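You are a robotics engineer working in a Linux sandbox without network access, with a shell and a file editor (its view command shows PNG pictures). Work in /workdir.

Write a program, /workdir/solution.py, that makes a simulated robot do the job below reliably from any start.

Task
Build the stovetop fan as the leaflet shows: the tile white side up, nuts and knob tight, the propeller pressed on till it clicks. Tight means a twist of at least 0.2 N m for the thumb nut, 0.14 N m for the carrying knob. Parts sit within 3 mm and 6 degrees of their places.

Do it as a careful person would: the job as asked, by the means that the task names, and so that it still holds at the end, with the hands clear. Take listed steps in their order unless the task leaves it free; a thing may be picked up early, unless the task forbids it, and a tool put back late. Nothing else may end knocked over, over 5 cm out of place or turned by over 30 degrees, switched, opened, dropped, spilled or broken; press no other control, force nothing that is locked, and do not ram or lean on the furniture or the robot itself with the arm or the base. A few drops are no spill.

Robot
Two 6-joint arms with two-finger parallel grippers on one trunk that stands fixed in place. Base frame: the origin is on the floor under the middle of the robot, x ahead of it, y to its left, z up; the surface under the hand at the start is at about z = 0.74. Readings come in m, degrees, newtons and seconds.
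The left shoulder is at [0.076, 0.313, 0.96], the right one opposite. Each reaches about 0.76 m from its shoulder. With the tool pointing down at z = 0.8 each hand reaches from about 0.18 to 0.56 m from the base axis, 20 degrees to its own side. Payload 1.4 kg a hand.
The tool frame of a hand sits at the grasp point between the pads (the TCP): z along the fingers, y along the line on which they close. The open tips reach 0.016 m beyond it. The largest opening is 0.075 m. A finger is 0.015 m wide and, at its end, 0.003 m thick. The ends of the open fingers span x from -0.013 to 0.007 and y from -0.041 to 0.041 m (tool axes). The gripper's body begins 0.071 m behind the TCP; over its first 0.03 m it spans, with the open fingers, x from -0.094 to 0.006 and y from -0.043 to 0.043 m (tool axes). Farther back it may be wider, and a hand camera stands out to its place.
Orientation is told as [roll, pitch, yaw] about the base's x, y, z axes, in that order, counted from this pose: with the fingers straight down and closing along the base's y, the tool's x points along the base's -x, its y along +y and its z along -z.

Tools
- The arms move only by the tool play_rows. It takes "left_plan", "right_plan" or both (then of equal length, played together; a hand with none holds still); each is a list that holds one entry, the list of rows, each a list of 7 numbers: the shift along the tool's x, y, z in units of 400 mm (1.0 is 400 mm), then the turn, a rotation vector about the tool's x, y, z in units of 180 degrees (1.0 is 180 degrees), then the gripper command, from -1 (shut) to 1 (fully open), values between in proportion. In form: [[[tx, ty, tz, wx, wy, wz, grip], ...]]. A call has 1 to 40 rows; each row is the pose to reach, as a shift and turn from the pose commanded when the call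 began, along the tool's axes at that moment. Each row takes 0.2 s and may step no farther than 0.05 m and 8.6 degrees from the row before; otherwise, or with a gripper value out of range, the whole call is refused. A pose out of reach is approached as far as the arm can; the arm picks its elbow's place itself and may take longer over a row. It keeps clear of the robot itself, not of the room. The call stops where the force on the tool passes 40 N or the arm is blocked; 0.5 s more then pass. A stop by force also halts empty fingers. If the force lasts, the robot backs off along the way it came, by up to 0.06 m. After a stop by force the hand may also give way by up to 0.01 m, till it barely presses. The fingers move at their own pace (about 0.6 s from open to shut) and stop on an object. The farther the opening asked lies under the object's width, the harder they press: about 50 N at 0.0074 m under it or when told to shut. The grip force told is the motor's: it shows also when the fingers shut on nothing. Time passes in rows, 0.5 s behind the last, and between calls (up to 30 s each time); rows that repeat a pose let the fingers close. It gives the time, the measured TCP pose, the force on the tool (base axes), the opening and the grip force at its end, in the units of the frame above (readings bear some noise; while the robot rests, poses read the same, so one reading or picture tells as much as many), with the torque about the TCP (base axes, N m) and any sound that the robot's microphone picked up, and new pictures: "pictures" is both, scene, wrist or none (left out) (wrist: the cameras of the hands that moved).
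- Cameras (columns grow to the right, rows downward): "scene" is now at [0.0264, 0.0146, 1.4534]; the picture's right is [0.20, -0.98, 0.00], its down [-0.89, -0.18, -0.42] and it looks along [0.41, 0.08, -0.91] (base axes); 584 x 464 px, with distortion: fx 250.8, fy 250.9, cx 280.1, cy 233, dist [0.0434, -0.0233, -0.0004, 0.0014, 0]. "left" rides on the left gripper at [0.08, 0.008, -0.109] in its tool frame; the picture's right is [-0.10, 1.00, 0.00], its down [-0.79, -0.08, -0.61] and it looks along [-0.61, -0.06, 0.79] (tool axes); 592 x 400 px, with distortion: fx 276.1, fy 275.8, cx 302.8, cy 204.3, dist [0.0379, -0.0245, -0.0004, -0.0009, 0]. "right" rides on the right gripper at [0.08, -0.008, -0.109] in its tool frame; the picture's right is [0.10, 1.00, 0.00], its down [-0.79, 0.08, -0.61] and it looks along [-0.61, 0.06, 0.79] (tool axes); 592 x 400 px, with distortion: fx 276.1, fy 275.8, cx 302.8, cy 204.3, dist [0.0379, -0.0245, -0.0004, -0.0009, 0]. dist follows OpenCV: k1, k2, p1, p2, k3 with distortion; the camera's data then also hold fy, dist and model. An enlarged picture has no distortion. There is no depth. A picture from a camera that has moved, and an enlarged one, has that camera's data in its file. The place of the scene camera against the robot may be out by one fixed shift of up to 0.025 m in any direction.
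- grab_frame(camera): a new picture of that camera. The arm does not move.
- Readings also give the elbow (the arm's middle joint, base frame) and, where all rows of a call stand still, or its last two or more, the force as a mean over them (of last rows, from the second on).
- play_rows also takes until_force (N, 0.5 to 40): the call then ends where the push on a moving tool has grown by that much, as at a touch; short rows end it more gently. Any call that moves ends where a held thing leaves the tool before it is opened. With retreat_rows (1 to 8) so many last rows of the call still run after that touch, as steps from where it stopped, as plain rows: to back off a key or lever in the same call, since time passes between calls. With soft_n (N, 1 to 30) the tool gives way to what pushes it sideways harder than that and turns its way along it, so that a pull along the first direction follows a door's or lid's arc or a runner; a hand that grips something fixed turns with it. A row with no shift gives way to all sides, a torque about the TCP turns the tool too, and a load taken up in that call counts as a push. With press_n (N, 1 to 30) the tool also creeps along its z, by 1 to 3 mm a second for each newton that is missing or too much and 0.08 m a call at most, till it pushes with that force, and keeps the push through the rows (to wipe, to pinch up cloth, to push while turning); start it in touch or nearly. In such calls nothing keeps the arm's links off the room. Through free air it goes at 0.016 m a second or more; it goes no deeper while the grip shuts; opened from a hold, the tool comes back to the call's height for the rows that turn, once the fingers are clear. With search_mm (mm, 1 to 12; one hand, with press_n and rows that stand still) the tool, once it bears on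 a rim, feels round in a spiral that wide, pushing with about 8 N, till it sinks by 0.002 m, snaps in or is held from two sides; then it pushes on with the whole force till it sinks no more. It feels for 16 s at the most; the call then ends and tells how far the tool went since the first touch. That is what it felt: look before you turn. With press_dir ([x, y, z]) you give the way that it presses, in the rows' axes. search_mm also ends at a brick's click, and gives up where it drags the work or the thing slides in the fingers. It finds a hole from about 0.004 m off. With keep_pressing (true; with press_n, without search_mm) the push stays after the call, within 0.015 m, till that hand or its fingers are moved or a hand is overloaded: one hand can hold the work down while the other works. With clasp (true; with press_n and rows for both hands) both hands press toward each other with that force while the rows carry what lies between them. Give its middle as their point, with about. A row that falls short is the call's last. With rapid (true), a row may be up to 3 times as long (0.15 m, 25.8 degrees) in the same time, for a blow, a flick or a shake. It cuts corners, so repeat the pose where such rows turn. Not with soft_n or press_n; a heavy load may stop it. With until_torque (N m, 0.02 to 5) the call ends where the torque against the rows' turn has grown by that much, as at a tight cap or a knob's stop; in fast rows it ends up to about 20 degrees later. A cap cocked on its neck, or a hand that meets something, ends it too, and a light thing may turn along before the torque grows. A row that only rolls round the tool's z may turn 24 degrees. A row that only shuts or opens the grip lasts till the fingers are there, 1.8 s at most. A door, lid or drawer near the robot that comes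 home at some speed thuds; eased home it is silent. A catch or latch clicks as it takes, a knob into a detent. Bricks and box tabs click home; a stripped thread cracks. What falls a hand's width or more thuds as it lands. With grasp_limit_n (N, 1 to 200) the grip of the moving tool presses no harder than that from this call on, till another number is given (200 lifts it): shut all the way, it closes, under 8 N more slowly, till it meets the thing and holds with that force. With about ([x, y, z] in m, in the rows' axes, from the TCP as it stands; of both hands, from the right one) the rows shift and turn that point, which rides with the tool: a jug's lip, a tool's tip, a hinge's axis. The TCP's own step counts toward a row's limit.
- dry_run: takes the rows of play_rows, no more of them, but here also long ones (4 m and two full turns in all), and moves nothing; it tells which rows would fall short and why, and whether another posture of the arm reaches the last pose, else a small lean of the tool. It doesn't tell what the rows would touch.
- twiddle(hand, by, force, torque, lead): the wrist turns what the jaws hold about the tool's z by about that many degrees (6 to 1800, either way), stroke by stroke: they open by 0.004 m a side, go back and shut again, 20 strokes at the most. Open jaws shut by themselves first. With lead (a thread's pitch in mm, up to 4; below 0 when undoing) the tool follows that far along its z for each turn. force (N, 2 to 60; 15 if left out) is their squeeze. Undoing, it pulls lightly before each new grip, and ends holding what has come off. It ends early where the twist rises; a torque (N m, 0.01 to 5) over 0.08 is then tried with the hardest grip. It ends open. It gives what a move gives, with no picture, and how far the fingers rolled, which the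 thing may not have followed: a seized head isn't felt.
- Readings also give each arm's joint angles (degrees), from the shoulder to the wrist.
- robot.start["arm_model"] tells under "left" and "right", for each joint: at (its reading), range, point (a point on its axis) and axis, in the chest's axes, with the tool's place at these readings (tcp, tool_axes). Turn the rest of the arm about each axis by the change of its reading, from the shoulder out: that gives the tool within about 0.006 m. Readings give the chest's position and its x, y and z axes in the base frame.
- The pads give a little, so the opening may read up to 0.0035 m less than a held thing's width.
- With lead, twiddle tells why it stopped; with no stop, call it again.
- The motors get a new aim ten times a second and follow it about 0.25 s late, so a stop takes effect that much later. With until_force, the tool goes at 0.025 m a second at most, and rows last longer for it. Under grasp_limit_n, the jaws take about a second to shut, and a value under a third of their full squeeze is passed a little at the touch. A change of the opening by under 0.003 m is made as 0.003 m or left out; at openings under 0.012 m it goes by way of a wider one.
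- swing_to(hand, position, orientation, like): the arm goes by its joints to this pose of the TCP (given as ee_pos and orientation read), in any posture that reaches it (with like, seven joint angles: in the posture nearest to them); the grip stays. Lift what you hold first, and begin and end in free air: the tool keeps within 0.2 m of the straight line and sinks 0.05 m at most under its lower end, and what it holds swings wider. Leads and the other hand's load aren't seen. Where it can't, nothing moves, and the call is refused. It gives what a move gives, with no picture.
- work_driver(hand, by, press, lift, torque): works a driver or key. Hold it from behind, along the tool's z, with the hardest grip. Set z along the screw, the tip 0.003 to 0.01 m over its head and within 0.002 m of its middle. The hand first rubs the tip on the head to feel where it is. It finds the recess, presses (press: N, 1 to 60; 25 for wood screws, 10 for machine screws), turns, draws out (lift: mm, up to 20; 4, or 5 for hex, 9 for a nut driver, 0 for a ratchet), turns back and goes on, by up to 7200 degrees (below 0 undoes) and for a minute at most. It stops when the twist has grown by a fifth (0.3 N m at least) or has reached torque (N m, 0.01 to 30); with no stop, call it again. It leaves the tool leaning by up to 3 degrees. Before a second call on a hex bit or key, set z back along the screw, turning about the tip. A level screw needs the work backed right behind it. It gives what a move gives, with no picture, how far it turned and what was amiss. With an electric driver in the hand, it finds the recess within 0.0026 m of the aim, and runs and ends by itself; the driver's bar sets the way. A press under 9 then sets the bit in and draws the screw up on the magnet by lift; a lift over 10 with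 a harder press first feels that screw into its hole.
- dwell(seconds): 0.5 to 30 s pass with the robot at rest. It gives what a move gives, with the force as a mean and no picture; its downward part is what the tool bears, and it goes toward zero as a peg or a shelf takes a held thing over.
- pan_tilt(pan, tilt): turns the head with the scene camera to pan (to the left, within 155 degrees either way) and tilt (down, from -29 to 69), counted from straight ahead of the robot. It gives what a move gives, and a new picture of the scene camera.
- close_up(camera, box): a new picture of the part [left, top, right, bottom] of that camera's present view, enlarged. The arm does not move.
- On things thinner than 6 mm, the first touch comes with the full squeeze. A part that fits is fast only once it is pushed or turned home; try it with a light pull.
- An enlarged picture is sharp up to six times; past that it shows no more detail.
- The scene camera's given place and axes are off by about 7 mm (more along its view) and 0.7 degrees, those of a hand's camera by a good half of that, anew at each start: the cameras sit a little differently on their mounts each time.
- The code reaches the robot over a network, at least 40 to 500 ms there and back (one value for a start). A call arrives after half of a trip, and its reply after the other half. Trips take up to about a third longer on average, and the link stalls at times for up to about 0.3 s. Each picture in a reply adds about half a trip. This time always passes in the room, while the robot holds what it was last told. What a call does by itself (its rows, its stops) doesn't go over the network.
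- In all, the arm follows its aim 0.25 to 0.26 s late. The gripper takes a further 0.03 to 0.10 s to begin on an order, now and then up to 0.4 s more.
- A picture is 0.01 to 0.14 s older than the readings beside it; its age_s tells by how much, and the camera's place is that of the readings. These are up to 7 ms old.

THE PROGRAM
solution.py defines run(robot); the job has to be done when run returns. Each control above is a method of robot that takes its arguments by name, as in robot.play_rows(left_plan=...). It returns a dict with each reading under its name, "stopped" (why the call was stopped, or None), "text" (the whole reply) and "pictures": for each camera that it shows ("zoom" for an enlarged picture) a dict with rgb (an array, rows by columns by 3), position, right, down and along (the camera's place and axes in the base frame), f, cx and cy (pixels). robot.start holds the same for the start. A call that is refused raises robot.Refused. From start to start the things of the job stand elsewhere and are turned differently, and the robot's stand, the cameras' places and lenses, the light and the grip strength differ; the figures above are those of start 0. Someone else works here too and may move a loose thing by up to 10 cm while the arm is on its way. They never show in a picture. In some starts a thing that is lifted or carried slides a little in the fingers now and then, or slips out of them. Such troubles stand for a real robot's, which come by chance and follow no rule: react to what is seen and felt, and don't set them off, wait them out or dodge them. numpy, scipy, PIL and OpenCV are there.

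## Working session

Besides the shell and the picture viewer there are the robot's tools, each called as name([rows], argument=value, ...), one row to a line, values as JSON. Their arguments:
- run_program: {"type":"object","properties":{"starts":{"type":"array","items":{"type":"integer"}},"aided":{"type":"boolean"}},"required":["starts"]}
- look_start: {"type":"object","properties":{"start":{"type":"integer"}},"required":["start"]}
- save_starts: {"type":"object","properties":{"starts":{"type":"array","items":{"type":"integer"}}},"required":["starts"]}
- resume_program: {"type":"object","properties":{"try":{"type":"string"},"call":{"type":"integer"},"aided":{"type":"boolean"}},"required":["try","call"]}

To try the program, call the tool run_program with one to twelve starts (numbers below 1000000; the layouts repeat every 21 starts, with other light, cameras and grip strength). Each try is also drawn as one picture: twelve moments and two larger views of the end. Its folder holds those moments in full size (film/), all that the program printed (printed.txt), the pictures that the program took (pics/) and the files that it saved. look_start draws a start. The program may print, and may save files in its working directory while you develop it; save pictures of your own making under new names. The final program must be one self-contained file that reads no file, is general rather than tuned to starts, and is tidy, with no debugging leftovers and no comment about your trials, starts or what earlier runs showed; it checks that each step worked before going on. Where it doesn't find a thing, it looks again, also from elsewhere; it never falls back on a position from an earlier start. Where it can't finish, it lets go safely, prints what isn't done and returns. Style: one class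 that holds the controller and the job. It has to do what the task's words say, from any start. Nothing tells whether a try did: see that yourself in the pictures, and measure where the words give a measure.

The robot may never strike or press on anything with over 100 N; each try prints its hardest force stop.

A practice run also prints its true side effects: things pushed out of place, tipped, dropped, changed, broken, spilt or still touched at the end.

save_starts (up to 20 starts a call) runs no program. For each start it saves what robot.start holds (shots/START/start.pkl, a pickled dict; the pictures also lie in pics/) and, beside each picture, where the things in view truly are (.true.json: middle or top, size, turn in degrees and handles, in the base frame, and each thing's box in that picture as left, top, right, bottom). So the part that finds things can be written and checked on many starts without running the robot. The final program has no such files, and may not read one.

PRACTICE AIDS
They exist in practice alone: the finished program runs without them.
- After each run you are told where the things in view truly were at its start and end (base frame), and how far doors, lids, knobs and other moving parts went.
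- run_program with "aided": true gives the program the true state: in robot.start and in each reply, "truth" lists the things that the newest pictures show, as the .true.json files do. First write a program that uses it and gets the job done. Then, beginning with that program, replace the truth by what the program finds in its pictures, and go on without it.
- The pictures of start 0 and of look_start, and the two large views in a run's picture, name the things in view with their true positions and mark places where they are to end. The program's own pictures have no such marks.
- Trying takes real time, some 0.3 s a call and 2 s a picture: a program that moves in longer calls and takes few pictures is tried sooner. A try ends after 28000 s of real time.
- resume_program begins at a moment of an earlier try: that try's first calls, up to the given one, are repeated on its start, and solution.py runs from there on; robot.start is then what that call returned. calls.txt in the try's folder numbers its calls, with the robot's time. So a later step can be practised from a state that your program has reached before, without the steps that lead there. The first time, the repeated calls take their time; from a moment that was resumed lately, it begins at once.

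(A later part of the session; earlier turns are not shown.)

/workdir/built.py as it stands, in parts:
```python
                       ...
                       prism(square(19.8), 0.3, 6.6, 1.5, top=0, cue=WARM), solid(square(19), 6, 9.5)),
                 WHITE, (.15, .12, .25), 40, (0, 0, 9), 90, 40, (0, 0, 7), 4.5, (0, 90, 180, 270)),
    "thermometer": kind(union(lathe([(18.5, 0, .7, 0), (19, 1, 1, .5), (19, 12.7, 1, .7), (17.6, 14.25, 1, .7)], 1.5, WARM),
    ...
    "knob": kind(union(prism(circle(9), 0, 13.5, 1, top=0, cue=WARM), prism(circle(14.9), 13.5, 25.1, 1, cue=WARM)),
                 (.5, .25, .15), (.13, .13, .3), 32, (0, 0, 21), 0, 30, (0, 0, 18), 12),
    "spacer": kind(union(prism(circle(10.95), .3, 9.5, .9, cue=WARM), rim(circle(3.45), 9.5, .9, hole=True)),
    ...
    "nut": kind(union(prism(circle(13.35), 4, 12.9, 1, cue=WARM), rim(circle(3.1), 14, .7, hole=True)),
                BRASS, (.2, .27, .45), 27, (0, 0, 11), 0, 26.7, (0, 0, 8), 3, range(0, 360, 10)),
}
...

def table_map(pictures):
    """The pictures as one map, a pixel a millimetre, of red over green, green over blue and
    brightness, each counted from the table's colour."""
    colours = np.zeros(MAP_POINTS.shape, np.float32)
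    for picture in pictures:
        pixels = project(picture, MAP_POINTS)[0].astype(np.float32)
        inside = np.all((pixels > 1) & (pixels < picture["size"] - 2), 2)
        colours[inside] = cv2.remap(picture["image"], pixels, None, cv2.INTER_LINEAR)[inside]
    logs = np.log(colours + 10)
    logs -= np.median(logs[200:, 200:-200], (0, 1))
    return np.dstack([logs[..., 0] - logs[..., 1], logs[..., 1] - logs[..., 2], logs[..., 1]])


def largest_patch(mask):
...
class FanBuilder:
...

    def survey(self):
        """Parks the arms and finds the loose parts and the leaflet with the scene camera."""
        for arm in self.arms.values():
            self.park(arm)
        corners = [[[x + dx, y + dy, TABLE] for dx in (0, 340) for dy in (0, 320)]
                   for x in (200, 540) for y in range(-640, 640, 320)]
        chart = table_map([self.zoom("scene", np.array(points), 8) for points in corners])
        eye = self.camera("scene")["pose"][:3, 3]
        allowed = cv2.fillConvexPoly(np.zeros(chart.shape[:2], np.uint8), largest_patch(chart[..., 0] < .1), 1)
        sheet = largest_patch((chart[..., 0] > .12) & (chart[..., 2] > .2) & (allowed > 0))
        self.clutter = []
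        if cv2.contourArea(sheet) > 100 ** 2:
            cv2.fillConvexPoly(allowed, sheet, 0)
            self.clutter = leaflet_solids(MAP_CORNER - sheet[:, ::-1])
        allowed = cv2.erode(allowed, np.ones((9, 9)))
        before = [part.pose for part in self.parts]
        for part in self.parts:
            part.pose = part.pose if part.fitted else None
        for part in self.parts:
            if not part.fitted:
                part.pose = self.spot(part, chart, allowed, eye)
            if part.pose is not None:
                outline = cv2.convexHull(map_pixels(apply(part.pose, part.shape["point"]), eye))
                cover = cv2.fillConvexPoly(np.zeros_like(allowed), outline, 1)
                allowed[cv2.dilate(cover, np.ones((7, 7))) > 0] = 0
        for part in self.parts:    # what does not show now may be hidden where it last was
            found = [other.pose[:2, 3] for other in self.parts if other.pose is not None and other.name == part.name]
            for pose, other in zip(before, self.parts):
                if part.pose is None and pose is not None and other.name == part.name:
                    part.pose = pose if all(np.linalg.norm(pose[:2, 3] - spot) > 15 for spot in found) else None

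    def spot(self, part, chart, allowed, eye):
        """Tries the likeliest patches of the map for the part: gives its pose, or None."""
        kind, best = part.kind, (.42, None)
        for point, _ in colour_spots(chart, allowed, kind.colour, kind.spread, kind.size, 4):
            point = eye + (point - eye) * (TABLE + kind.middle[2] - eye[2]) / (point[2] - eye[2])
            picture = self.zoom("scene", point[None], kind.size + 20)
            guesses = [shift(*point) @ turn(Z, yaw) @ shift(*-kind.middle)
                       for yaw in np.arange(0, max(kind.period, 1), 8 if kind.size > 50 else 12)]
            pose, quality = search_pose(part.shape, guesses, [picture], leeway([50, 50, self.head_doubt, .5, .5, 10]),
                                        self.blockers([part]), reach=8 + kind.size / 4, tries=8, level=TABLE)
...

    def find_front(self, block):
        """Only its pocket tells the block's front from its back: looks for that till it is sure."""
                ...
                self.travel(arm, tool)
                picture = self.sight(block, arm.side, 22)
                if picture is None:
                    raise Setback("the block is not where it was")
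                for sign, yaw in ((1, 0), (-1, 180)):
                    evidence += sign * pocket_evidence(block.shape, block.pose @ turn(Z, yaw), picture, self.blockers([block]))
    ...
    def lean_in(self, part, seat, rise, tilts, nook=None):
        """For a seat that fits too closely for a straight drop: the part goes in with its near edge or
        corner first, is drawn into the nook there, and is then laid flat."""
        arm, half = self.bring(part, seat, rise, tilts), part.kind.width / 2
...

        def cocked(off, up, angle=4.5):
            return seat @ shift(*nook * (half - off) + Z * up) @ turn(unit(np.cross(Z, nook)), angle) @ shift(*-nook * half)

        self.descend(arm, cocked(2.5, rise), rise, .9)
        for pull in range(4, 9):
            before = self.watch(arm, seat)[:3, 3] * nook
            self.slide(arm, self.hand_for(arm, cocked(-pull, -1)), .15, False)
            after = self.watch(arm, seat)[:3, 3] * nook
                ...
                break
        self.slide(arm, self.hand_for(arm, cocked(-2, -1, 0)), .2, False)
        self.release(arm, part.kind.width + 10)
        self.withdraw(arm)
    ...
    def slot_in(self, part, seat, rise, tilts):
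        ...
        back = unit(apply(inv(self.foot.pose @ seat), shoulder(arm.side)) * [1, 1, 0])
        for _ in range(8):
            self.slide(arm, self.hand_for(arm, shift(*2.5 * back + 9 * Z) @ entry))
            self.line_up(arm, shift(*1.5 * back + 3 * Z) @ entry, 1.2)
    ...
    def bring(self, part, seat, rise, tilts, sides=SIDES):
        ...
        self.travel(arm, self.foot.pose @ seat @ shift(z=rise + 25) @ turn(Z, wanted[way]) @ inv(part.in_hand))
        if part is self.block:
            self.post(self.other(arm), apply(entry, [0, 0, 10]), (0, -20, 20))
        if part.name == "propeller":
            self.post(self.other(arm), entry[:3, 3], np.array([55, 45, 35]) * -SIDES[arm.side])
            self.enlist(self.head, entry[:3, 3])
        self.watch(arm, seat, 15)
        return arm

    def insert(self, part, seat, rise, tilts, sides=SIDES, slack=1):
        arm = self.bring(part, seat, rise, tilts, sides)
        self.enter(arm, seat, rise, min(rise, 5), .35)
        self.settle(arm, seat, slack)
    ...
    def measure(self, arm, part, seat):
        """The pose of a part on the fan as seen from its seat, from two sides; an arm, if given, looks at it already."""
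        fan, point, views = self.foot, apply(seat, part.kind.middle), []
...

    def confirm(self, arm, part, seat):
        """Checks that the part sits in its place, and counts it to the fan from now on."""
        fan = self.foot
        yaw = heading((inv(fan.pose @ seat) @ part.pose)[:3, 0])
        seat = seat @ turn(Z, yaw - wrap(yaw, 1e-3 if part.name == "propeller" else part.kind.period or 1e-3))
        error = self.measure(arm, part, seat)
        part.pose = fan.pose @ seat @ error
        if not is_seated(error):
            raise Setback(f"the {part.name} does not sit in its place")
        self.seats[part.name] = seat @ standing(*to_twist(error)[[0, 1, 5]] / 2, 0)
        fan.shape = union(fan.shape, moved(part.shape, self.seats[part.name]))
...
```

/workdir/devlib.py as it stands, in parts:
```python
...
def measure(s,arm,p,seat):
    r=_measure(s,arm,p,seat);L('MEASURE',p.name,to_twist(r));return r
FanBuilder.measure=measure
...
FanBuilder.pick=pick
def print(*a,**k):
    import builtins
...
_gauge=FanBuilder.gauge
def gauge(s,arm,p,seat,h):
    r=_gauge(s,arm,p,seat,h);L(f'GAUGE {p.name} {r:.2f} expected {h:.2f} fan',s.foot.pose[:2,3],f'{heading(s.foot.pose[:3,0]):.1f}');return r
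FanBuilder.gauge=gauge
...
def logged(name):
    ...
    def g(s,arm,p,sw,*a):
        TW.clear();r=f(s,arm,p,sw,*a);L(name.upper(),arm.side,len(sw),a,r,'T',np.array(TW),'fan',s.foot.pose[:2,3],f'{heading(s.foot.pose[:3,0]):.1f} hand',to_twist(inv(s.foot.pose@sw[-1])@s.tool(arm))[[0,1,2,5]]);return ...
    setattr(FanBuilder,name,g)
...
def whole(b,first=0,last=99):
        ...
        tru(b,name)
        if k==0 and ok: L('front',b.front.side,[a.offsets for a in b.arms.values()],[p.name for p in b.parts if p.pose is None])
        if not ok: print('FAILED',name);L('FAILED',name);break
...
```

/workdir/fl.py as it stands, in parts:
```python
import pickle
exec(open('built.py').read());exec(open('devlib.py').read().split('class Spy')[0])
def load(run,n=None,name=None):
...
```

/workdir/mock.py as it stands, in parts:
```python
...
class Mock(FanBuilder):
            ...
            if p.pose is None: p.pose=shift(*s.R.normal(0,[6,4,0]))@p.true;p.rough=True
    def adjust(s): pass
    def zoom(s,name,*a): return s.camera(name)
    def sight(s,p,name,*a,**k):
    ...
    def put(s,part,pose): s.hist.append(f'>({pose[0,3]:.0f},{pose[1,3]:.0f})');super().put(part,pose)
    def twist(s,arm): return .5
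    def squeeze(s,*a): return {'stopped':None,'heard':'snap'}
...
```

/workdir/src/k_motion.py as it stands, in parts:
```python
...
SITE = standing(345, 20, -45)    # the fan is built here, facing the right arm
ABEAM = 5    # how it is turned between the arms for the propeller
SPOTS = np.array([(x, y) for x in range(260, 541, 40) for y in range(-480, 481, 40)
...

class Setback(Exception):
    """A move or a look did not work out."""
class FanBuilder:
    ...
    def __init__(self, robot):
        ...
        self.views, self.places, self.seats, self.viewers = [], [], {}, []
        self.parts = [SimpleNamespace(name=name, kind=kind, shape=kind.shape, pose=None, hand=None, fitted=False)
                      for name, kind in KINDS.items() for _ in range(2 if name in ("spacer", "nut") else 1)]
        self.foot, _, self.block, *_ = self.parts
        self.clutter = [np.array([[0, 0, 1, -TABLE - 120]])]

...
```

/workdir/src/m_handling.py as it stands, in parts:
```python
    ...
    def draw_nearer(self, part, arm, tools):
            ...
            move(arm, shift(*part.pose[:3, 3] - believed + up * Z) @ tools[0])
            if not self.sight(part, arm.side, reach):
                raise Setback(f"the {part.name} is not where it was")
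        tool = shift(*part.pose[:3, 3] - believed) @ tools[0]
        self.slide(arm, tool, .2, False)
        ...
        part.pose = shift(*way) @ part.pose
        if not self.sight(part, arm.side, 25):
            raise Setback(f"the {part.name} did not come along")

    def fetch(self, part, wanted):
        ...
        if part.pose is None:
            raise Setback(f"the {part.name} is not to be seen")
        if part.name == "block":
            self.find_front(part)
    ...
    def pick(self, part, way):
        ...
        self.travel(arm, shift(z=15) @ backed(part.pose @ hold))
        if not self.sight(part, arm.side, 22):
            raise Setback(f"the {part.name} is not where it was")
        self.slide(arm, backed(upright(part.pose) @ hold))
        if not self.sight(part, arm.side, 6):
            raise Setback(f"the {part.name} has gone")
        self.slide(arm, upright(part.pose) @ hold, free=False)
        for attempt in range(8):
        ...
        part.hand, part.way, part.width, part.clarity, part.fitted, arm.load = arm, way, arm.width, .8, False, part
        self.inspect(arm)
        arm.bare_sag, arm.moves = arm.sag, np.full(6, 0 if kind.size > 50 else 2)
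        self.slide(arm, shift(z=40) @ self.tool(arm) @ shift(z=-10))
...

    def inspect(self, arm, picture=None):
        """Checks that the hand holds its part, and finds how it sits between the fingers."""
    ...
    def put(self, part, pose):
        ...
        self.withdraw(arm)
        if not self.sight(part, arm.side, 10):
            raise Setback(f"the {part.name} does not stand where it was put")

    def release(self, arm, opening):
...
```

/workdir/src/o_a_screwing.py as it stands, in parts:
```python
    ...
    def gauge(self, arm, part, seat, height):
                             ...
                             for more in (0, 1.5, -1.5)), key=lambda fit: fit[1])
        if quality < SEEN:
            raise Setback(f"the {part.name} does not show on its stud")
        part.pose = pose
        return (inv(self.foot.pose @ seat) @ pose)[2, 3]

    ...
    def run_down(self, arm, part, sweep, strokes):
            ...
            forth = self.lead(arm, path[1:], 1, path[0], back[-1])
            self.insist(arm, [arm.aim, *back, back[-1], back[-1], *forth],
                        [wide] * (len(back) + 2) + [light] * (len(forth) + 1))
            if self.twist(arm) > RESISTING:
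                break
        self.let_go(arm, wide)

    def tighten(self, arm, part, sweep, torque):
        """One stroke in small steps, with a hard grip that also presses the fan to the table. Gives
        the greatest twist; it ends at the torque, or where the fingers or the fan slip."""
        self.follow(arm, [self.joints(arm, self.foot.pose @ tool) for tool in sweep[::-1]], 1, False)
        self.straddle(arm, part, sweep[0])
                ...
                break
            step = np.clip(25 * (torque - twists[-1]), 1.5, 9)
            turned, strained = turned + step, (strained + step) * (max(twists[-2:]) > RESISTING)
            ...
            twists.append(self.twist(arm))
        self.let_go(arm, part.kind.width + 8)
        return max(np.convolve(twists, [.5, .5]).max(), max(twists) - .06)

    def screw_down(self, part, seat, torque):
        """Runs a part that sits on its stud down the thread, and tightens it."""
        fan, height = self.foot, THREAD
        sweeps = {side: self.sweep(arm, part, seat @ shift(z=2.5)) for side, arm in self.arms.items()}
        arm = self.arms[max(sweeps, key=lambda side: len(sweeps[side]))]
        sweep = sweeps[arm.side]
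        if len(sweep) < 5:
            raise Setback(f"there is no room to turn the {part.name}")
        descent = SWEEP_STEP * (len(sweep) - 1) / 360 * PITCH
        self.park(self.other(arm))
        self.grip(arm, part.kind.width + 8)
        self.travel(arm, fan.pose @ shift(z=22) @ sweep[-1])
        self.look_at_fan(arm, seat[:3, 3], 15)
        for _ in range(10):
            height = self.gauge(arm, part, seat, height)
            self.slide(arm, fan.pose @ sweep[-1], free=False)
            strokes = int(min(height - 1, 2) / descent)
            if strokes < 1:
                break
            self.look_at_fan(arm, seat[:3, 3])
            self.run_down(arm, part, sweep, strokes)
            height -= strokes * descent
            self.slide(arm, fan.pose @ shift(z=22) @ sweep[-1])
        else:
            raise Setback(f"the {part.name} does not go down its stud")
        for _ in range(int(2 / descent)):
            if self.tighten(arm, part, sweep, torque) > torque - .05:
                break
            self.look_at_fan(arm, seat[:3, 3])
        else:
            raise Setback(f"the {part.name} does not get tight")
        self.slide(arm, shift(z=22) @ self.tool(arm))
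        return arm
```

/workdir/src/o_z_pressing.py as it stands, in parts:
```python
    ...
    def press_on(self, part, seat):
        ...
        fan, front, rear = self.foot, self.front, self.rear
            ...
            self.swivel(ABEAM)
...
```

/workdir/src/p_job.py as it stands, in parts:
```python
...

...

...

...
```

```bash
cd /workdir; cat > t.py <<'E'
from ed import *
O='src/o_a_screwing.py';P='src/o_z_pressing.py';J='src/p_job.py'
setfn('c','kind','''
def kind(shape, colour, spread, size, middle, period, width, grip, floor, azimuths=range(0, 360, 15), pad=(0, 0, 11),
         slack=(2.5, 4)):
    """A kind of part. It shows as a patch of that colour and size round its middle, and looks the
    same after a turn by its period (0: any turn). It is that wide where it is gripped, with the
    tool's point pad at its point grip, the finger tips above its floor, from one of the azimuths.
    It counts as seated if it is shifted and tilted by less than the slack."""
    gripped = np.linalg.norm(shape["point"][:, :2] - grip[:2], axis=1) < width / 2 + 1
    return SimpleNamespace(shape=shape, colour=colour, spread=spread, size=size, middle=np.array(middle, float),
                           period=period, width=width, grip=grip, floor=floor, azimuths=azimuths, pad=np.array(pad),
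                           slack=slack, opening=min(75, width + 30), top=(*grip[:2], shape["point"][gripped, 2].max()))
''')
sub('c','40, (0, 0, 7), 4.5, (0, 90, 180, 270)),','40, (0, 0, 7), 4.5, (0, 90, 180, 270), slack=(1.6, 2.5)),')
sub('c','30, (0, 0, 18), 12),','30, (0, 0, 18), 12, slack=(3.5, 9)),')
sub('c','3, range(0, 360, 10)),','3, range(0, 360, 10), slack=(3.5, 9)),')
setfn('c','is_seated','''
def is_seated(kind, error, travel=0):
    """Whether a part that is this far off its seat sits in it; it may be higher or lower by the travel."""
    (x, y, z), (shifted, tilted) = error[:3, 3], kind.slack
    return np.linalg.norm([x, y, max(0, abs(z) - travel)]) < shifted and angle_between(error[:3, 2], Z) < tilted
''')
# ---- looking
setfn('d','table_map','''
def table_map(pictures):
    """The pictures as one map, a pixel a millimetre, of red over green, green over blue and
    brightness, each counted from the table's colour."""
    colours = np.zeros(MAP_POINTS.shape, np.float32)
    for picture in pictures:
        pixels = project(picture, MAP_POINTS)[0].astype(np.float32)
        inside = np.all((pixels > 1) & (pixels < picture["size"] - 2), 2)
        colours[inside] = cv2.remap(picture["image"], pixels, None, cv2.INTER_LINEAR)[inside]
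    logs = np.log(colours + 10)
    logs -= np.median(logs[200:, 200:-200][colours[200:, 200:-200].any(2)], 0)
    return np.dstack([logs[..., 0] - logs[..., 1], logs[..., 1] - logs[..., 2], logs[..., 1]])
''')
setfn('l','survey','''
    def survey(self):
        """Parks the arms and finds the parts and the leaflet with the scene camera."""
        for arm in self.arms.values():
            self.park(arm)
        corners = [[[x + dx, y + dy, TABLE] for dx in (0, 340) for dy in (0, 320)]
                   for x in (200, 540) for y in range(-640, 640, 320)]
        chart = table_map([self.zoom("scene", np.array(points), 8) for points in corners])
        ground = cv2.fillConvexPoly(np.zeros(chart.shape[:2], np.uint8), largest_patch(chart[..., 0] < .1), 1)
        sheet = largest_patch((chart[..., 0] > .12) & (chart[..., 2] > .2) & (ground > 0))
        self.clutter = []
        if cv2.contourArea(sheet) > 100 ** 2:
            cv2.fillConvexPoly(ground, sheet, 0)
            self.clutter = leaflet_solids(MAP_CORNER - sheet[:, ::-1])
        self.ground = cv2.erode(ground, np.ones((9, 9)))
        before = [part.pose for part in self.parts]
        for part in self.parts:
            part.pose = part.pose if part.fitted else None
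        for part in self.parts:
            if not part.fitted or part is self.foot and not self.sight(part, "scene", 8):
                part.pose = self.spot(part, "scene", chart)
        for part in self.parts:    # what does not show now may be hidden where it last was
            found = [other.pose[:2, 3] for other in self.parts if other.pose is not None and other.name == part.name]
            for pose, other in zip(before, self.parts):
                if part.pose is None and pose is not None and other.name == part.name:
                    part.pose = pose if all(np.linalg.norm(pose[:2, 3] - spot) > 15 for spot in found) else None

    def search(self, part):
        """Looks for a part with the hands' cameras, over one stretch of the table after another."""
        for arm in self.arms.values():
            self.park(self.other(arm))
            for x, y in ((420, 60), (620, 130), (620, 380), (380, 330)):
                point = np.array([x, y * SIDES[arm.side], TABLE])
                tool = self.viewpoint(arm, point, 0, 10, 330)
                if tool is not None:
                    self.travel(arm, tool)
                    part.pose = self.spot(part, arm.side, table_map([self.zoom(arm.side, point[None], 400)]))
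                    if part.pose is not None:
                        return
        raise Setback(f"the {part.name} is not to be seen")
''')
setfn('l','spot','''
    def spot(self, part, name, chart):
        """Tries the likeliest patches of that camera's map for the part: gives its pose, or None."""
        kind, eye, best = part.kind, self.camera(name)["pose"][:3, 3], (.42 if name == "scene" else .55, None)
        taken = np.zeros_like(self.ground)
        for other in self.parts:
            if other is not part and other.pose is not None:
                cv2.fillConvexPoly(taken, cv2.convexHull(map_pixels(apply(other.pose, other.shape["point"]), eye)), 1)
        allowed = self.ground > cv2.dilate(taken, np.ones((7, 7)))
        for point, _ in colour_spots(chart, allowed, kind.colour, kind.spread, kind.size, 4):
            point = eye + (point - eye) * (TABLE + kind.middle[2] - eye[2]) / (point[2] - eye[2])
            picture = self.zoom(name, point[None], kind.size + 20)
            guesses = [shift(*point) @ turn(Z, yaw) @ shift(*-kind.middle)
                       for yaw in np.arange(0, max(kind.period, 1), 8 if kind.size > 50 else 12)]
            pose, quality = search_pose(part.shape, guesses, [picture], leeway([50, 50, self.head_doubt, .5, .5, 10]),
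                                        self.blockers([part]), reach=8 + kind.size / 4, tries=8, level=TABLE)
            best = max(best, (quality, pose), key=lambda fit: fit[0])
            if quality > .66:
                break
        return best[1]
''')
sub('l','''            raise Setback("the block is not where it was")''','''            raise Setback("the block is not where it was")''')
sub('l','''    def find_front(self, block):''','''    def approach(self, part, arm, reach):
        """Looks at the part that the hand is about to take; if it is not there, it counts as lost."""
        picture = self.sight(part, arm.side, reach)
        if picture is None:
            part.pose = None
            raise Setback(f"the {part.name} is not where it was")
        return picture

    def find_front(self, block):''')
sub('l','''                picture = self.sight(block, arm.side, 22)
                if picture is None:
                    raise Setback("the block is not where it was")
''','''                picture = self.approach(block, arm, 22)
''')
sub('m','''        if not self.sight(part, arm.side, 22):
            raise Setback(f"the {part.name} is not where it was")
        self.slide(arm, backed(upright(part.pose) @ hold))
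        if not self.sight(part, arm.side, 6):
            raise Setback(f"the {part.name} has gone")
''','''        self.approach(part, arm, 22)
        self.slide(arm, backed(upright(part.pose) @ hold))
        self.approach(part, arm, 6)
''')
sub('m','''            if not self.sight(part, arm.side, reach):
                raise Setback(f"the {part.name} is not where it was")
''','''            self.approach(part, arm, reach)
''')
sub('m','''        if not self.sight(part, arm.side, 25):
            raise Setback(f"the {part.name} did not come along")
''','''        self.approach(part, arm, 25)
''')
sub('m','''            raise Setback(f"the {part.name} is not to be seen")
        if part.name == "block":''','''            self.search(part)
        if part is self.block:''')
sub('m','''    def inspect(self, arm, picture=None):''','''    def inspect(self, arm, picture=None, strict=True):''')
sub('m','''        if quality < SEEN:
            raise Setback(f"the {part.name} does not show between the fingers")
        part.in_hand, part.clarity = inv(self.tool(arm)) @ found, quality
''','''        if quality >= SEEN:
            part.in_hand, part.clarity = inv(self.tool(arm)) @ found, quality
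        elif strict:
            raise Setback(f"the {part.name} does not show between the fingers")
''')
sub('m','''        self.inspect(arm)
        self.slide(arm, shift(z=6)''','''        self.inspect(arm, strict=False)
        self.slide(arm, shift(z=6)''')
sub('m','''        if not self.sight(part, arm.side, 10):
            raise Setback(f"the {part.name} does not stand where it was put")
''','''        self.approach(part, arm, 10)
''')
sub(J,'''        if self.foot.pose is None:
            raise Setback("the foot is not to be seen")
''','''        if self.foot.pose is None:
            self.search(self.foot)
''')
# ---- fitting
sub('n','''        corner first, is drawn into the nook there, and is then laid flat."""''','''        corner first, is drawn into the nook there, and drops flat when it is let go."""''')
sub('n','''        def cocked(off, up, angle=4.5):
            return seat @ shift(*nook * (half - off) + Z * up) @ turn(unit(np.cross(Z, nook)), angle) @ shift(*-nook * half)
''','''        def cocked(off, up):
            return seat @ shift(*nook * (half - off) + Z * up) @ turn(unit(np.cross(Z, nook)), 4.5) @ shift(*-nook * half)
''')
sub('n','cocked(-pull, -1)','cocked(-pull, -3.5)')
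sub('n','''        self.slide(arm, self.hand_for(arm, cocked(-2, -1, 0)), .2, False)
''','')
sub('n','''        self.descend(arm, cocked(2.5, rise), rise, .9)
''','''        self.watch(arm, seat, 15)
        self.descend(arm, cocked(2.5, rise), rise, .9)
''')
sub('n','''        for _ in range(8):
            self.slide(arm, self.hand_for(arm, shift(*2.5 * back''','''        self.watch(arm, seat, 15)
        for _ in range(8):
            self.slide(arm, self.hand_for(arm, shift(*2.5 * back''')
sub('n','''        if part is self.block:
            self.post(self.other(arm), apply(entry, [0, 0, 10]), (0, -20, 20))
        if part.name == "propeller":
            self.post(self.other(arm), entry[:3, 3], np.array([55, 45, 35]) * -SIDES[arm.side])
            self.enlist(self.head, entry[:3, 3])
        self.watch(arm, seat, 15)
        return arm
''','''        return arm
''')
sub('n','''        arm = self.bring(part, seat, rise, tilts, sides)
        self.enter''','''        """Lowers the part over its studs and lets it go on its seat."""
        arm = self.bring(part, seat, rise, tilts, sides)
        if part is self.block:
            self.post(self.other(arm), apply(seat, [0, 0, rise + 14]), (0, -20, 20))
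        self.watch(arm, seat, 15)
        self.enter''')
sub(P,'''        self.thread_on(front, seat, 11.8)
''','''        self.post(rear, apply(seat, [0, 0, 16]), (55, 45, 35))
        self.enlist(self.head, apply(seat, [0, 0, 16]))
        self.watch(front, seat, 15)
        self.thread_on(front, seat, 11.8)
''')
sub('n','''        """The pose of a part on the fan as seen from its seat, from two sides; an arm, if given, looks at it already."""''',
'''        """The pose of a part on the fan as seen from its seat, or None if it is not there. It is looked
        at from two sides; an arm, if given, is at one of them already."""''')
sub('n','''        if quality < SEEN:
            raise Setback(f"the {part.name} does not show in its place")
        return inv(seat) @ pose
''','''        return inv(seat) @ pose if quality > SEEN + .05 else None
''')
setfn('n','confirm','''
    def confirm(self, arm, part, seat):
        """Checks that the part sits in its place; gives that place, with the turn that the part has in it."""
        yaw = heading((inv(self.foot.pose @ seat) @ part.pose)[:3, 0])
        seat = seat @ turn(Z, yaw - wrap(yaw, part.kind.period if part.kind.keyed else 1e-3))
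        error = self.measure(arm, part, seat)
        if error is None or not is_seated(part.kind, error):
            raise Setback(f"the {part.name} does not sit in its place")
        return seat @ standing(*to_twist(error)[[0, 1, 5]] / 2, 0)
''')
sub('c','slack=slack, opening','slack=slack, keyed=len(azimuths) <= 4, opening')
sub('c',''', opening=min(75, width + 30), top=''',''', opening=min(75, width + 30),
                           top=''')
# ---- screwing
setfn(O,'gauge','''
    def gauge(self, arm, part, seat):
        """How far over its seat the part is on its stud."""
        picture = self.look_at_fan(arm, apply(seat, part.kind.middle))
        known = ([picture], leeway([.3, .3, 3, .3, .3, .1]), self.blockers([part]))
        pose, quality = max((fit_pose(part.shape, self.foot.pose @ seat @ shift(z=part.height + more), *known, 2)
                             for more in (0, 2, -2)), key=lambda fit: fit[1])
        if quality < SEEN:
            raise Setback(f"the {part.name} does not show on its stud")
        return (inv(self.foot.pose @ seat) @ pose)[2, 3]
''')
sub(O,'''            self.insist(arm, [arm.aim, *back''','''            part.height -= descent(sweep)
            self.insist(arm, [arm.aim, *back''')
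sub(O,'''            if self.twist(arm) > RESISTING:
                break
''','''            if self.twist(arm) > RESISTING:
                part.height = 0
                break
''')
sub(O,'''Gives
        the greatest twist; it ends at the torque, or where the fingers or the fan slip."""''','''It ends
        at the torque, or where the fingers or the fan slip."""''')
sub(O,'25 * (torque - twists[-1])','25 * (torque - max(twists[-1], part.twist))')
sub(O,'''        self.let_go(arm, part.kind.width + 8)
        return max(np.convolve(twists, [.5, .5]).max(), max(twists) - .06)
''','''        part.twist = max(np.convolve(twists, [.5, .5]).max(), max(twists) - .06)
        self.let_go(arm, part.kind.width + 8)
''')
setfn(O,'screw_down','''
    def screw_down(self, part, seat, torque):
        """Runs a part that sits on its stud down the thread, and tightens it."""
        fan = self.foot
        arm, sweep = max(((arm, self.sweep(arm, part, seat @ shift(z=2.5))) for arm in self.arms.values()),
                         key=lambda choice: len(choice[1]))
        if len(sweep) < 5:
            raise Setback(f"there is no room to turn the {part.name}")
        self.park(self.other(arm))
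        self.grip(arm, part.kind.width + 8)
        self.travel(arm, fan.pose @ shift(z=22) @ sweep[-1])
        self.look_at_fan(arm, seat[:3, 3], 15)
        while True:
            part.height = min(part.height, self.gauge(arm, part, seat) + 1.2)
            self.slide(arm, fan.pose @ sweep[-1], free=False)
            self.look_at_fan(arm, seat[:3, 3])
            strokes = int(min(part.height - .35, 2) / descent(sweep))
            if strokes < 1:
                break
            self.run_down(arm, part, sweep, strokes)
            self.slide(arm, fan.pose @ shift(z=22) @ sweep[-1])
        for _ in range(int(3 / descent(sweep))):
            if part.twist < torque - .05:
                self.tighten(arm, part, sweep, torque)
                self.look_at_fan(arm, seat[:3, 3])
        self.slide(arm, fan.pose @ shift(z=22) @ sweep[-1])
        if part.twist < torque - .05 or self.gauge(arm, part, seat) > 2.5:
            part.twist = min(part.twist, torque - .1)
            raise Setback(f"the {part.name} does not get tight on its seat")
''')
sub('k','''class Setback(''','''def descent(sweep):
    """How far one stroke along these poses takes a part down its thread."""
    return SWEEP_STEP * (len(sweep) - 1) / 360 * PITCH


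class Setback(''')
# ---- moving the fan
setfn(P,'swivel','''
    def shove(self, goal):
        """Slides the fan over the table to this pose, by its fins or else by its plate, unless it is about there."""
        fan, off = self.foot, to_twist(inv(self.foot.pose) @ goal)
        if np.hypot(*off[:2]) < 35 and abs(off[5]) < 15:
            return
        part, seat = (self.block, self.seats["block"]) if "block" in self.seats else (fan, np.eye(4))
        ways = [way for way in self.ways(part, (0, 20)) if part is fan or way.azimuth % 180]
        ways = self.usable(part, goal @ seat, self.usable(part, fan.pose @ seat, ways, 2, 100), 2)
        if not ways:
            raise Setback("no hand can move the fan")
        arm, tool = self.arms[ways[0].side], seat @ grasp(part.kind, ways[0])
        self.park(self.other(arm))
        self.grip(arm, OPEN)
        self.travel(arm, fan.pose @ shift(z=50) @ tool)
        self.look_at_fan(arm, apply(tool, part.kind.pad), 15)
        self.slide(arm, fan.pose @ tool, free=False)
        self.straddle(arm, part, tool)
        self.grip(arm, 0)
        self.slide(arm, upright(goal, fan.pose[2, 3]) @ inv(upright(fan.pose)) @ self.tool(arm), .3, False)
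        fan.pose = upright(self.tool(arm) @ inv(tool), fan.pose[2, 3])
        self.let_go(arm, OPEN)
        self.slide(arm, shift(z=50) @ self.tool(arm))
        self.look_at_fan(arm, apply(tool, part.kind.pad), 15)
''')
sub(P,'''        if abs(wrap(ABEAM - heading(fan.pose[:3, 0]))) > 8:
            self.swivel(ABEAM)
''','')
sub('k','ABEAM = 5    # how it is turned between the arms for the propeller','ABEAM = standing(345, 20, 5)    # and turned between the arms for the propeller')
setfn(J,'review','''
    def review(self, part, seat, travel):
        """After a setback: looks whether a part that was let go on the fan, or is lost, sits in its place."""
        seat = seat @ shift(z=travel / 2)
        error = self.measure(None, part, seat)
        part.pose = None if error is None else self.foot.pose @ seat @ error
        part.fitted = error is not None and is_seated(part.kind, error, travel / 2)
''')
setfn(J,'fit','''
    def fit(self, name, seat, place, *details, torque=0, site=SITE):
        """Places a part of that name by the given means, tightens it if it has a thread, checks it, and
        counts it to the fan from then on."""
        fan, part, arm, travel = self.foot, self.choose(name), None, THREAD if torque else 0
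        if part.fitted or part.pose is None:
            self.review(part, seat, travel)
        if not part.fitted:
            self.shove(site)
            part.height, part.twist = travel, 0
            arm = place(part, seat @ shift(z=travel), *details)
        if torque:
            self.screw_down(part, seat, torque)
        self.seats[name] = seat if torque else self.confirm(arm, part, seat)
        fan.shape = union(fan.shape, moved(part.shape, self.seats[name]))
        self.parts = [other for other in self.parts if other is not part]
''')
sub(J,'self.press_on),','self.press_on, site=ABEAM),')
sub(J,'shift(0, 0, 74), self.lean_in, 2.3','shift(0, 0, 73.4), self.lean_in, 2.9')
sub('k','pose=None, hand=None, fitted=False)','pose=None, hand=None, fitted=False,\n                                      height=THREAD, twist=0)')
sub('k','''        self.clutter = [np.array([[0, 0, 1, -TABLE - 120]])]''','''        self.clutter, self.ground = [np.array([[0, 0, 1, -TABLE - 120]])], None''')
setfn(J,'free_hands','''
    def free_hands(self):
        """Puts down what the hands hold, and draws them back."""
        self.viewers = []
        for arm in self.arms.values():
            part = arm.load
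            self.ease(arm)
            if part is not None and arm.width < part.kind.width - 5:
                part.pose, part.hand, arm.load, arm.sag = None, None, None, arm.bare_sag
        for arm in sorted(self.arms.values(), key=lambda arm: arm.load is None):
            if arm.load is not None:
                self.slide(arm, shift(*35 * (self.tool(arm) @ arm.load.in_hand)[:3, 2]) @ self.tool(arm), free=False)
            elif self.room(arm)(arm.q) < 20 or self.tool(arm)[2, 3] < TABLE + 120:
                self.grip(arm, min(OPEN, arm.width + 12))
                self.withdraw(arm)
        for arm in self.arms.values():
            if arm.load is not None:
                self.park(self.other(arm))
                self.put(arm.load, self.plan_hop(arm.load, [arm.load.way])[1])
''')
# dev
sub('devlib.py',"r=_measure(s,arm,p,seat);L('MEASURE',p.name,to_twist(r));return r","r=_measure(s,arm,p,seat);L('MEASURE',p.name,None if r is None else to_twist(r));return r")
sub('devlib.py',"""def gauge(s,arm,p,seat,h):
    r=_gauge(s,arm,p,seat,h);L(f'GAUGE {p.name} {r:.2f} expected {h:.2f} fan'""","""def gauge(s,arm,p,seat):
    r=_gauge(s,arm,p,seat);L(f'GAUGE {p.name} {r:.2f} expected {p.height:.2f} fan'""")
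sub('devlib.py',"len(sw),a,r,'T'","len(sw),a,round(p.twist,2),'T'")
sub('devlib.py',"L('front',b.front.side,","L('offsets',")
sub('devlib.py',"def print(*a,**k):","""def trace(name):
    f=getattr(FanBuilder,name)
    def g(s,*a,**k):
        L(name.upper(),*[x.name for x in a if hasattr(x,'kind')]);return f(s,*a,**k)
    setattr(FanBuilder,name,g)
for n in('make_reachable','draw_nearer','search','review','brace'): trace(n)
_squeeze=FanBuilder.squeeze
def squeeze(s,st,force):
    r=_squeeze(s,st,force);L('SQUEEZE',force,r.get('heard'),s.front.force,s.rear.force,np.round(apply(inv(s.tool(s.rear)),s.tool(s.front)[:3,3]),1));return r
FanBuilder.squeeze=squeeze
def print(*a,**k):""")
sub('mock.py','''    def adjust(s): pass''','''    def adjust(s): pass
    def draw_nearer(s,p,*a): s.hist+=[p.name[:3]+':DRAG','>'];super().draw_nearer(p,*a)''')
sub('mock.py','def twist(s,arm): return .5','def twist(s,arm): return .5*(sys._getframe(1).f_code.co_name=="tighten")')
E
python3 t.py; ./mk.sh; time OMP_NUM_THREADS=1 timeout 570 python3 mock.py
```

```text
1 r cpu18 gap(87, 'block6') clip(0, 'tile3', 'withdraw') foo:l0/0 >(345,20) blo:l90/30 >(540,200) kno:r45/50 >(500,-80)
0 r cpu30 gap(86, 'foot1') clip(0, 'tile3', 'withdraw') mot:l90/0 >(420,120) nut:l200/20 >(420,-120) foo:r180/45 >(345,20) the:l45/45 >(540,80) kno:DRAG > kno:l105/45 >(540,440) mot:l90/0 >(420,160)
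2 r cpu24 gap(85, 'foot1') clip(0, 'tile3', 'withdraw') blo:l0/45 >(540,80) kno:l60/0 >(300,160) foo:r180/0 >(345,20) the:DRAG > the:l330/40 >(340,240) spa:l195/30 >(540,280)
3 r cpu29 gap(80, 'block6') clip(0, 'tile3', 'withdraw') mot:r90/10 >(500,-80) til:l90/20 >(420,120) nut:r40/0 >(380,-160) blo:l90/10 >(500,240) foo:l180/60 >(340,0) foo:r0/0 >(345,20) the:l210/0 >(340,240) spa:l225/40 >(540,360) kno:l135/30 >(540,160)
4 r cpu21 gap(83, 'foot1') clip(0, 'tile3', 'withdraw') foo:r180/10 >(345,20) til:l270/30 >(540,320) blo:r0/70 >(540,80)
5 r cpu21 gap(79, 'foot1') clip(0, 'tile3', 'withdraw') spa:l180/10 >(500,40) spa:l0/0 >(420,120) nut:l20/20 >(420,-120) foo:r180/35 >(345,20) the:r45/50 >(540,-80) blo:l90/60 >(540,160) nut:r10/50 >(540,-160)
6 r cpu24 gap(85, 'foot1') clip(0, 'tile3', 'withdraw') nut:l240/20 >(340,-160) foo:r180/0 >(345,20) the:l240/0 >(380,240) til:l90/40 >(540,80) spa:l165/35 >(540,440) blo:l0/50 >(540,320) nut:l230/30 >(500,-80) pro:r165/35 >(540,-160)
7 r cpu23 gap(84, 'foot1') clip(0, 'tile3', 'withdraw') mot:r90/10 >(500,-40) nut:r40/0 >(420,-120) foo:l180/0 >(460,80) foo:r180/35 >(345,20) the:l165/0 >(420,160) blo:l90/45 >(540,200) nut:l160/50 >(420,-120)
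8 r cpu23 gap(80, 'foot1') clip(0, 'tile3', 'withdraw') nut:r120/0 >(340,-160) foo:r180/20 >(345,20) the:l315/0 >(380,240) til:l90/50 >(500,40) blo:l0/60 >(540,280)
9 r cpu21 gap(94, 'block6') clip(0, 'tile3', 'withdraw') til:l270/0 >(460,80) spa:r30/0 >(380,-160) foo:r180/10 >(345,20) the:l0/0 >(340,200) nut:r300/30 >(540,-280) kno:l180/35 >(540,160)
10 r cpu20 gap(87, 'block6') clip(0, 'tile3', 'withdraw') mot:l90/50 >(500,-80) foo:l0/10 >(345,20) the:l105/0 >(500,120) spa:l135/50 >(540,80) spa:l345/40 >(540,320) blo:l90/60 >(540,160) kno:l120/20 >(540,320) pro:r30/40 >(540,-120)
11 r cpu23 gap(87, 'block6') clip(0, 'tile3', 'withdraw') spa:l315/0 >(300,160) nut:r140/0 >(420,-120) foo:l0/40 >(345,20) the:l195/0 >(380,240) spa:l90/35 >(540,160) blo:l0/55 >(540,320) nut:r350/20 >(540,-200)
12 r cpu23 gap(81, 'foot1') clip(0, 'tile3', 'withdraw') mot:l90/20 >(500,-40) spa:l270/0 >(420,120) foo:l180/20 >(340,200) foo:r180/30 >(345,20) til:l180/30 >(420,320) spa:l60/35 >(540,480) nut:r70/45 >(500,-120) kno:l120/20 >(540,440) mot:r90/10 >(500,-40)
13 r cpu20 gap(83, 'block6') clip(0, 'tile3', 'withdraw') foo:r0/0 >(345,20) the:l225/40 >(460,80) spa:l345/40 >(540,80) blo:l180/50 >(500,320) kno:r225/50 >(460,-80)
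14 r cpu17 gap(87, 'block6') clip(0, 'tile3', 'withdraw') nut:l190/20 >(420,-120) foo:r0/40 >(500,40) foo:l0/30 >(345,20) blo:l270/35 >(540,320) pro:r90/30 >(540,-240)
15 r cpu25 gap(87, 'block6') clip(0, 'tile3', 'withdraw') nut:r180/0 >(460,-80) foo:l0/60 >(345,20) the:l255/0 >(340,240) spa:l165/50 >(540,80) nut:r40/30 >(380,-160)
16 r cpu25 gap(79, 'block6') clip(0, 'tile3', 'withdraw') mot:r90/10 >(540,-80) foo:l0/0 >(345,20) the:l240/0 >(380,240) til:DRAG > til:l90/45 >(540,440) spa:l150/40 >(540,280) blo:l180/35 >(500,160) pro:r90/50 >(540,-320)
17 r cpu25 gap(84, 'foot1') clip(0, 'tile3', 'withdraw') til:l270/20 >(340,-160) the:l285/0 >(460,80) kno:l255/20 >(500,-40) foo:r180/60 >(340,0) foo:r180/0 >(345,20) spa:l15/50 >(540,80) blo:l180/40 >(500,160) nut:l330/40 >(500,-120)
18 r cpu25 gap(87, 'block6') clip(0, 'tile3', 'withdraw') mot:r90/30 >(500,-40) nut:r200/0 >(420,-120) foo:l0/50 >(420,80) foo:l0/0 >(345,20) the:l225/20 >(460,120) blo:l0/30 >(540,120) spa:l90/50 >(540,240) spa:l90/50 >(540,280) nut:r280/30 >(500,-120)
20 r cpu21 gap(83, 'foot1') clip(0, 'tile3', 'withdraw') til:l180/0 >(300,160) the:l300/20 >(380,-160) kno:l60/0 >(420,120) foo:r180/35 >(345,20) blo:l270/45 >(540,240) nut:r270/50 >(500,-80) pro:r120/40 >(540,-280)
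19 r cpu26 gap(87, 'block6') clip(0, 'tile3', 'withdraw') til:l90/20 >(460,-80) the:l135/0 >(380,160) nut:l100/0 >(460,200) foo:l0/40 >(345,20) blo:l90/30 >(540,360) nut:r180/40 >(460,-80)
real	4m2.626s
user	7m59.941s
sys	0m0.261s
```

```bash
cd /workdir
./mk.sh devlib.py dev_a.py; python3 -c "import solution"; python3 -m pyflakes built.py 2>/dev/null | head
```

```text
(no output)
```

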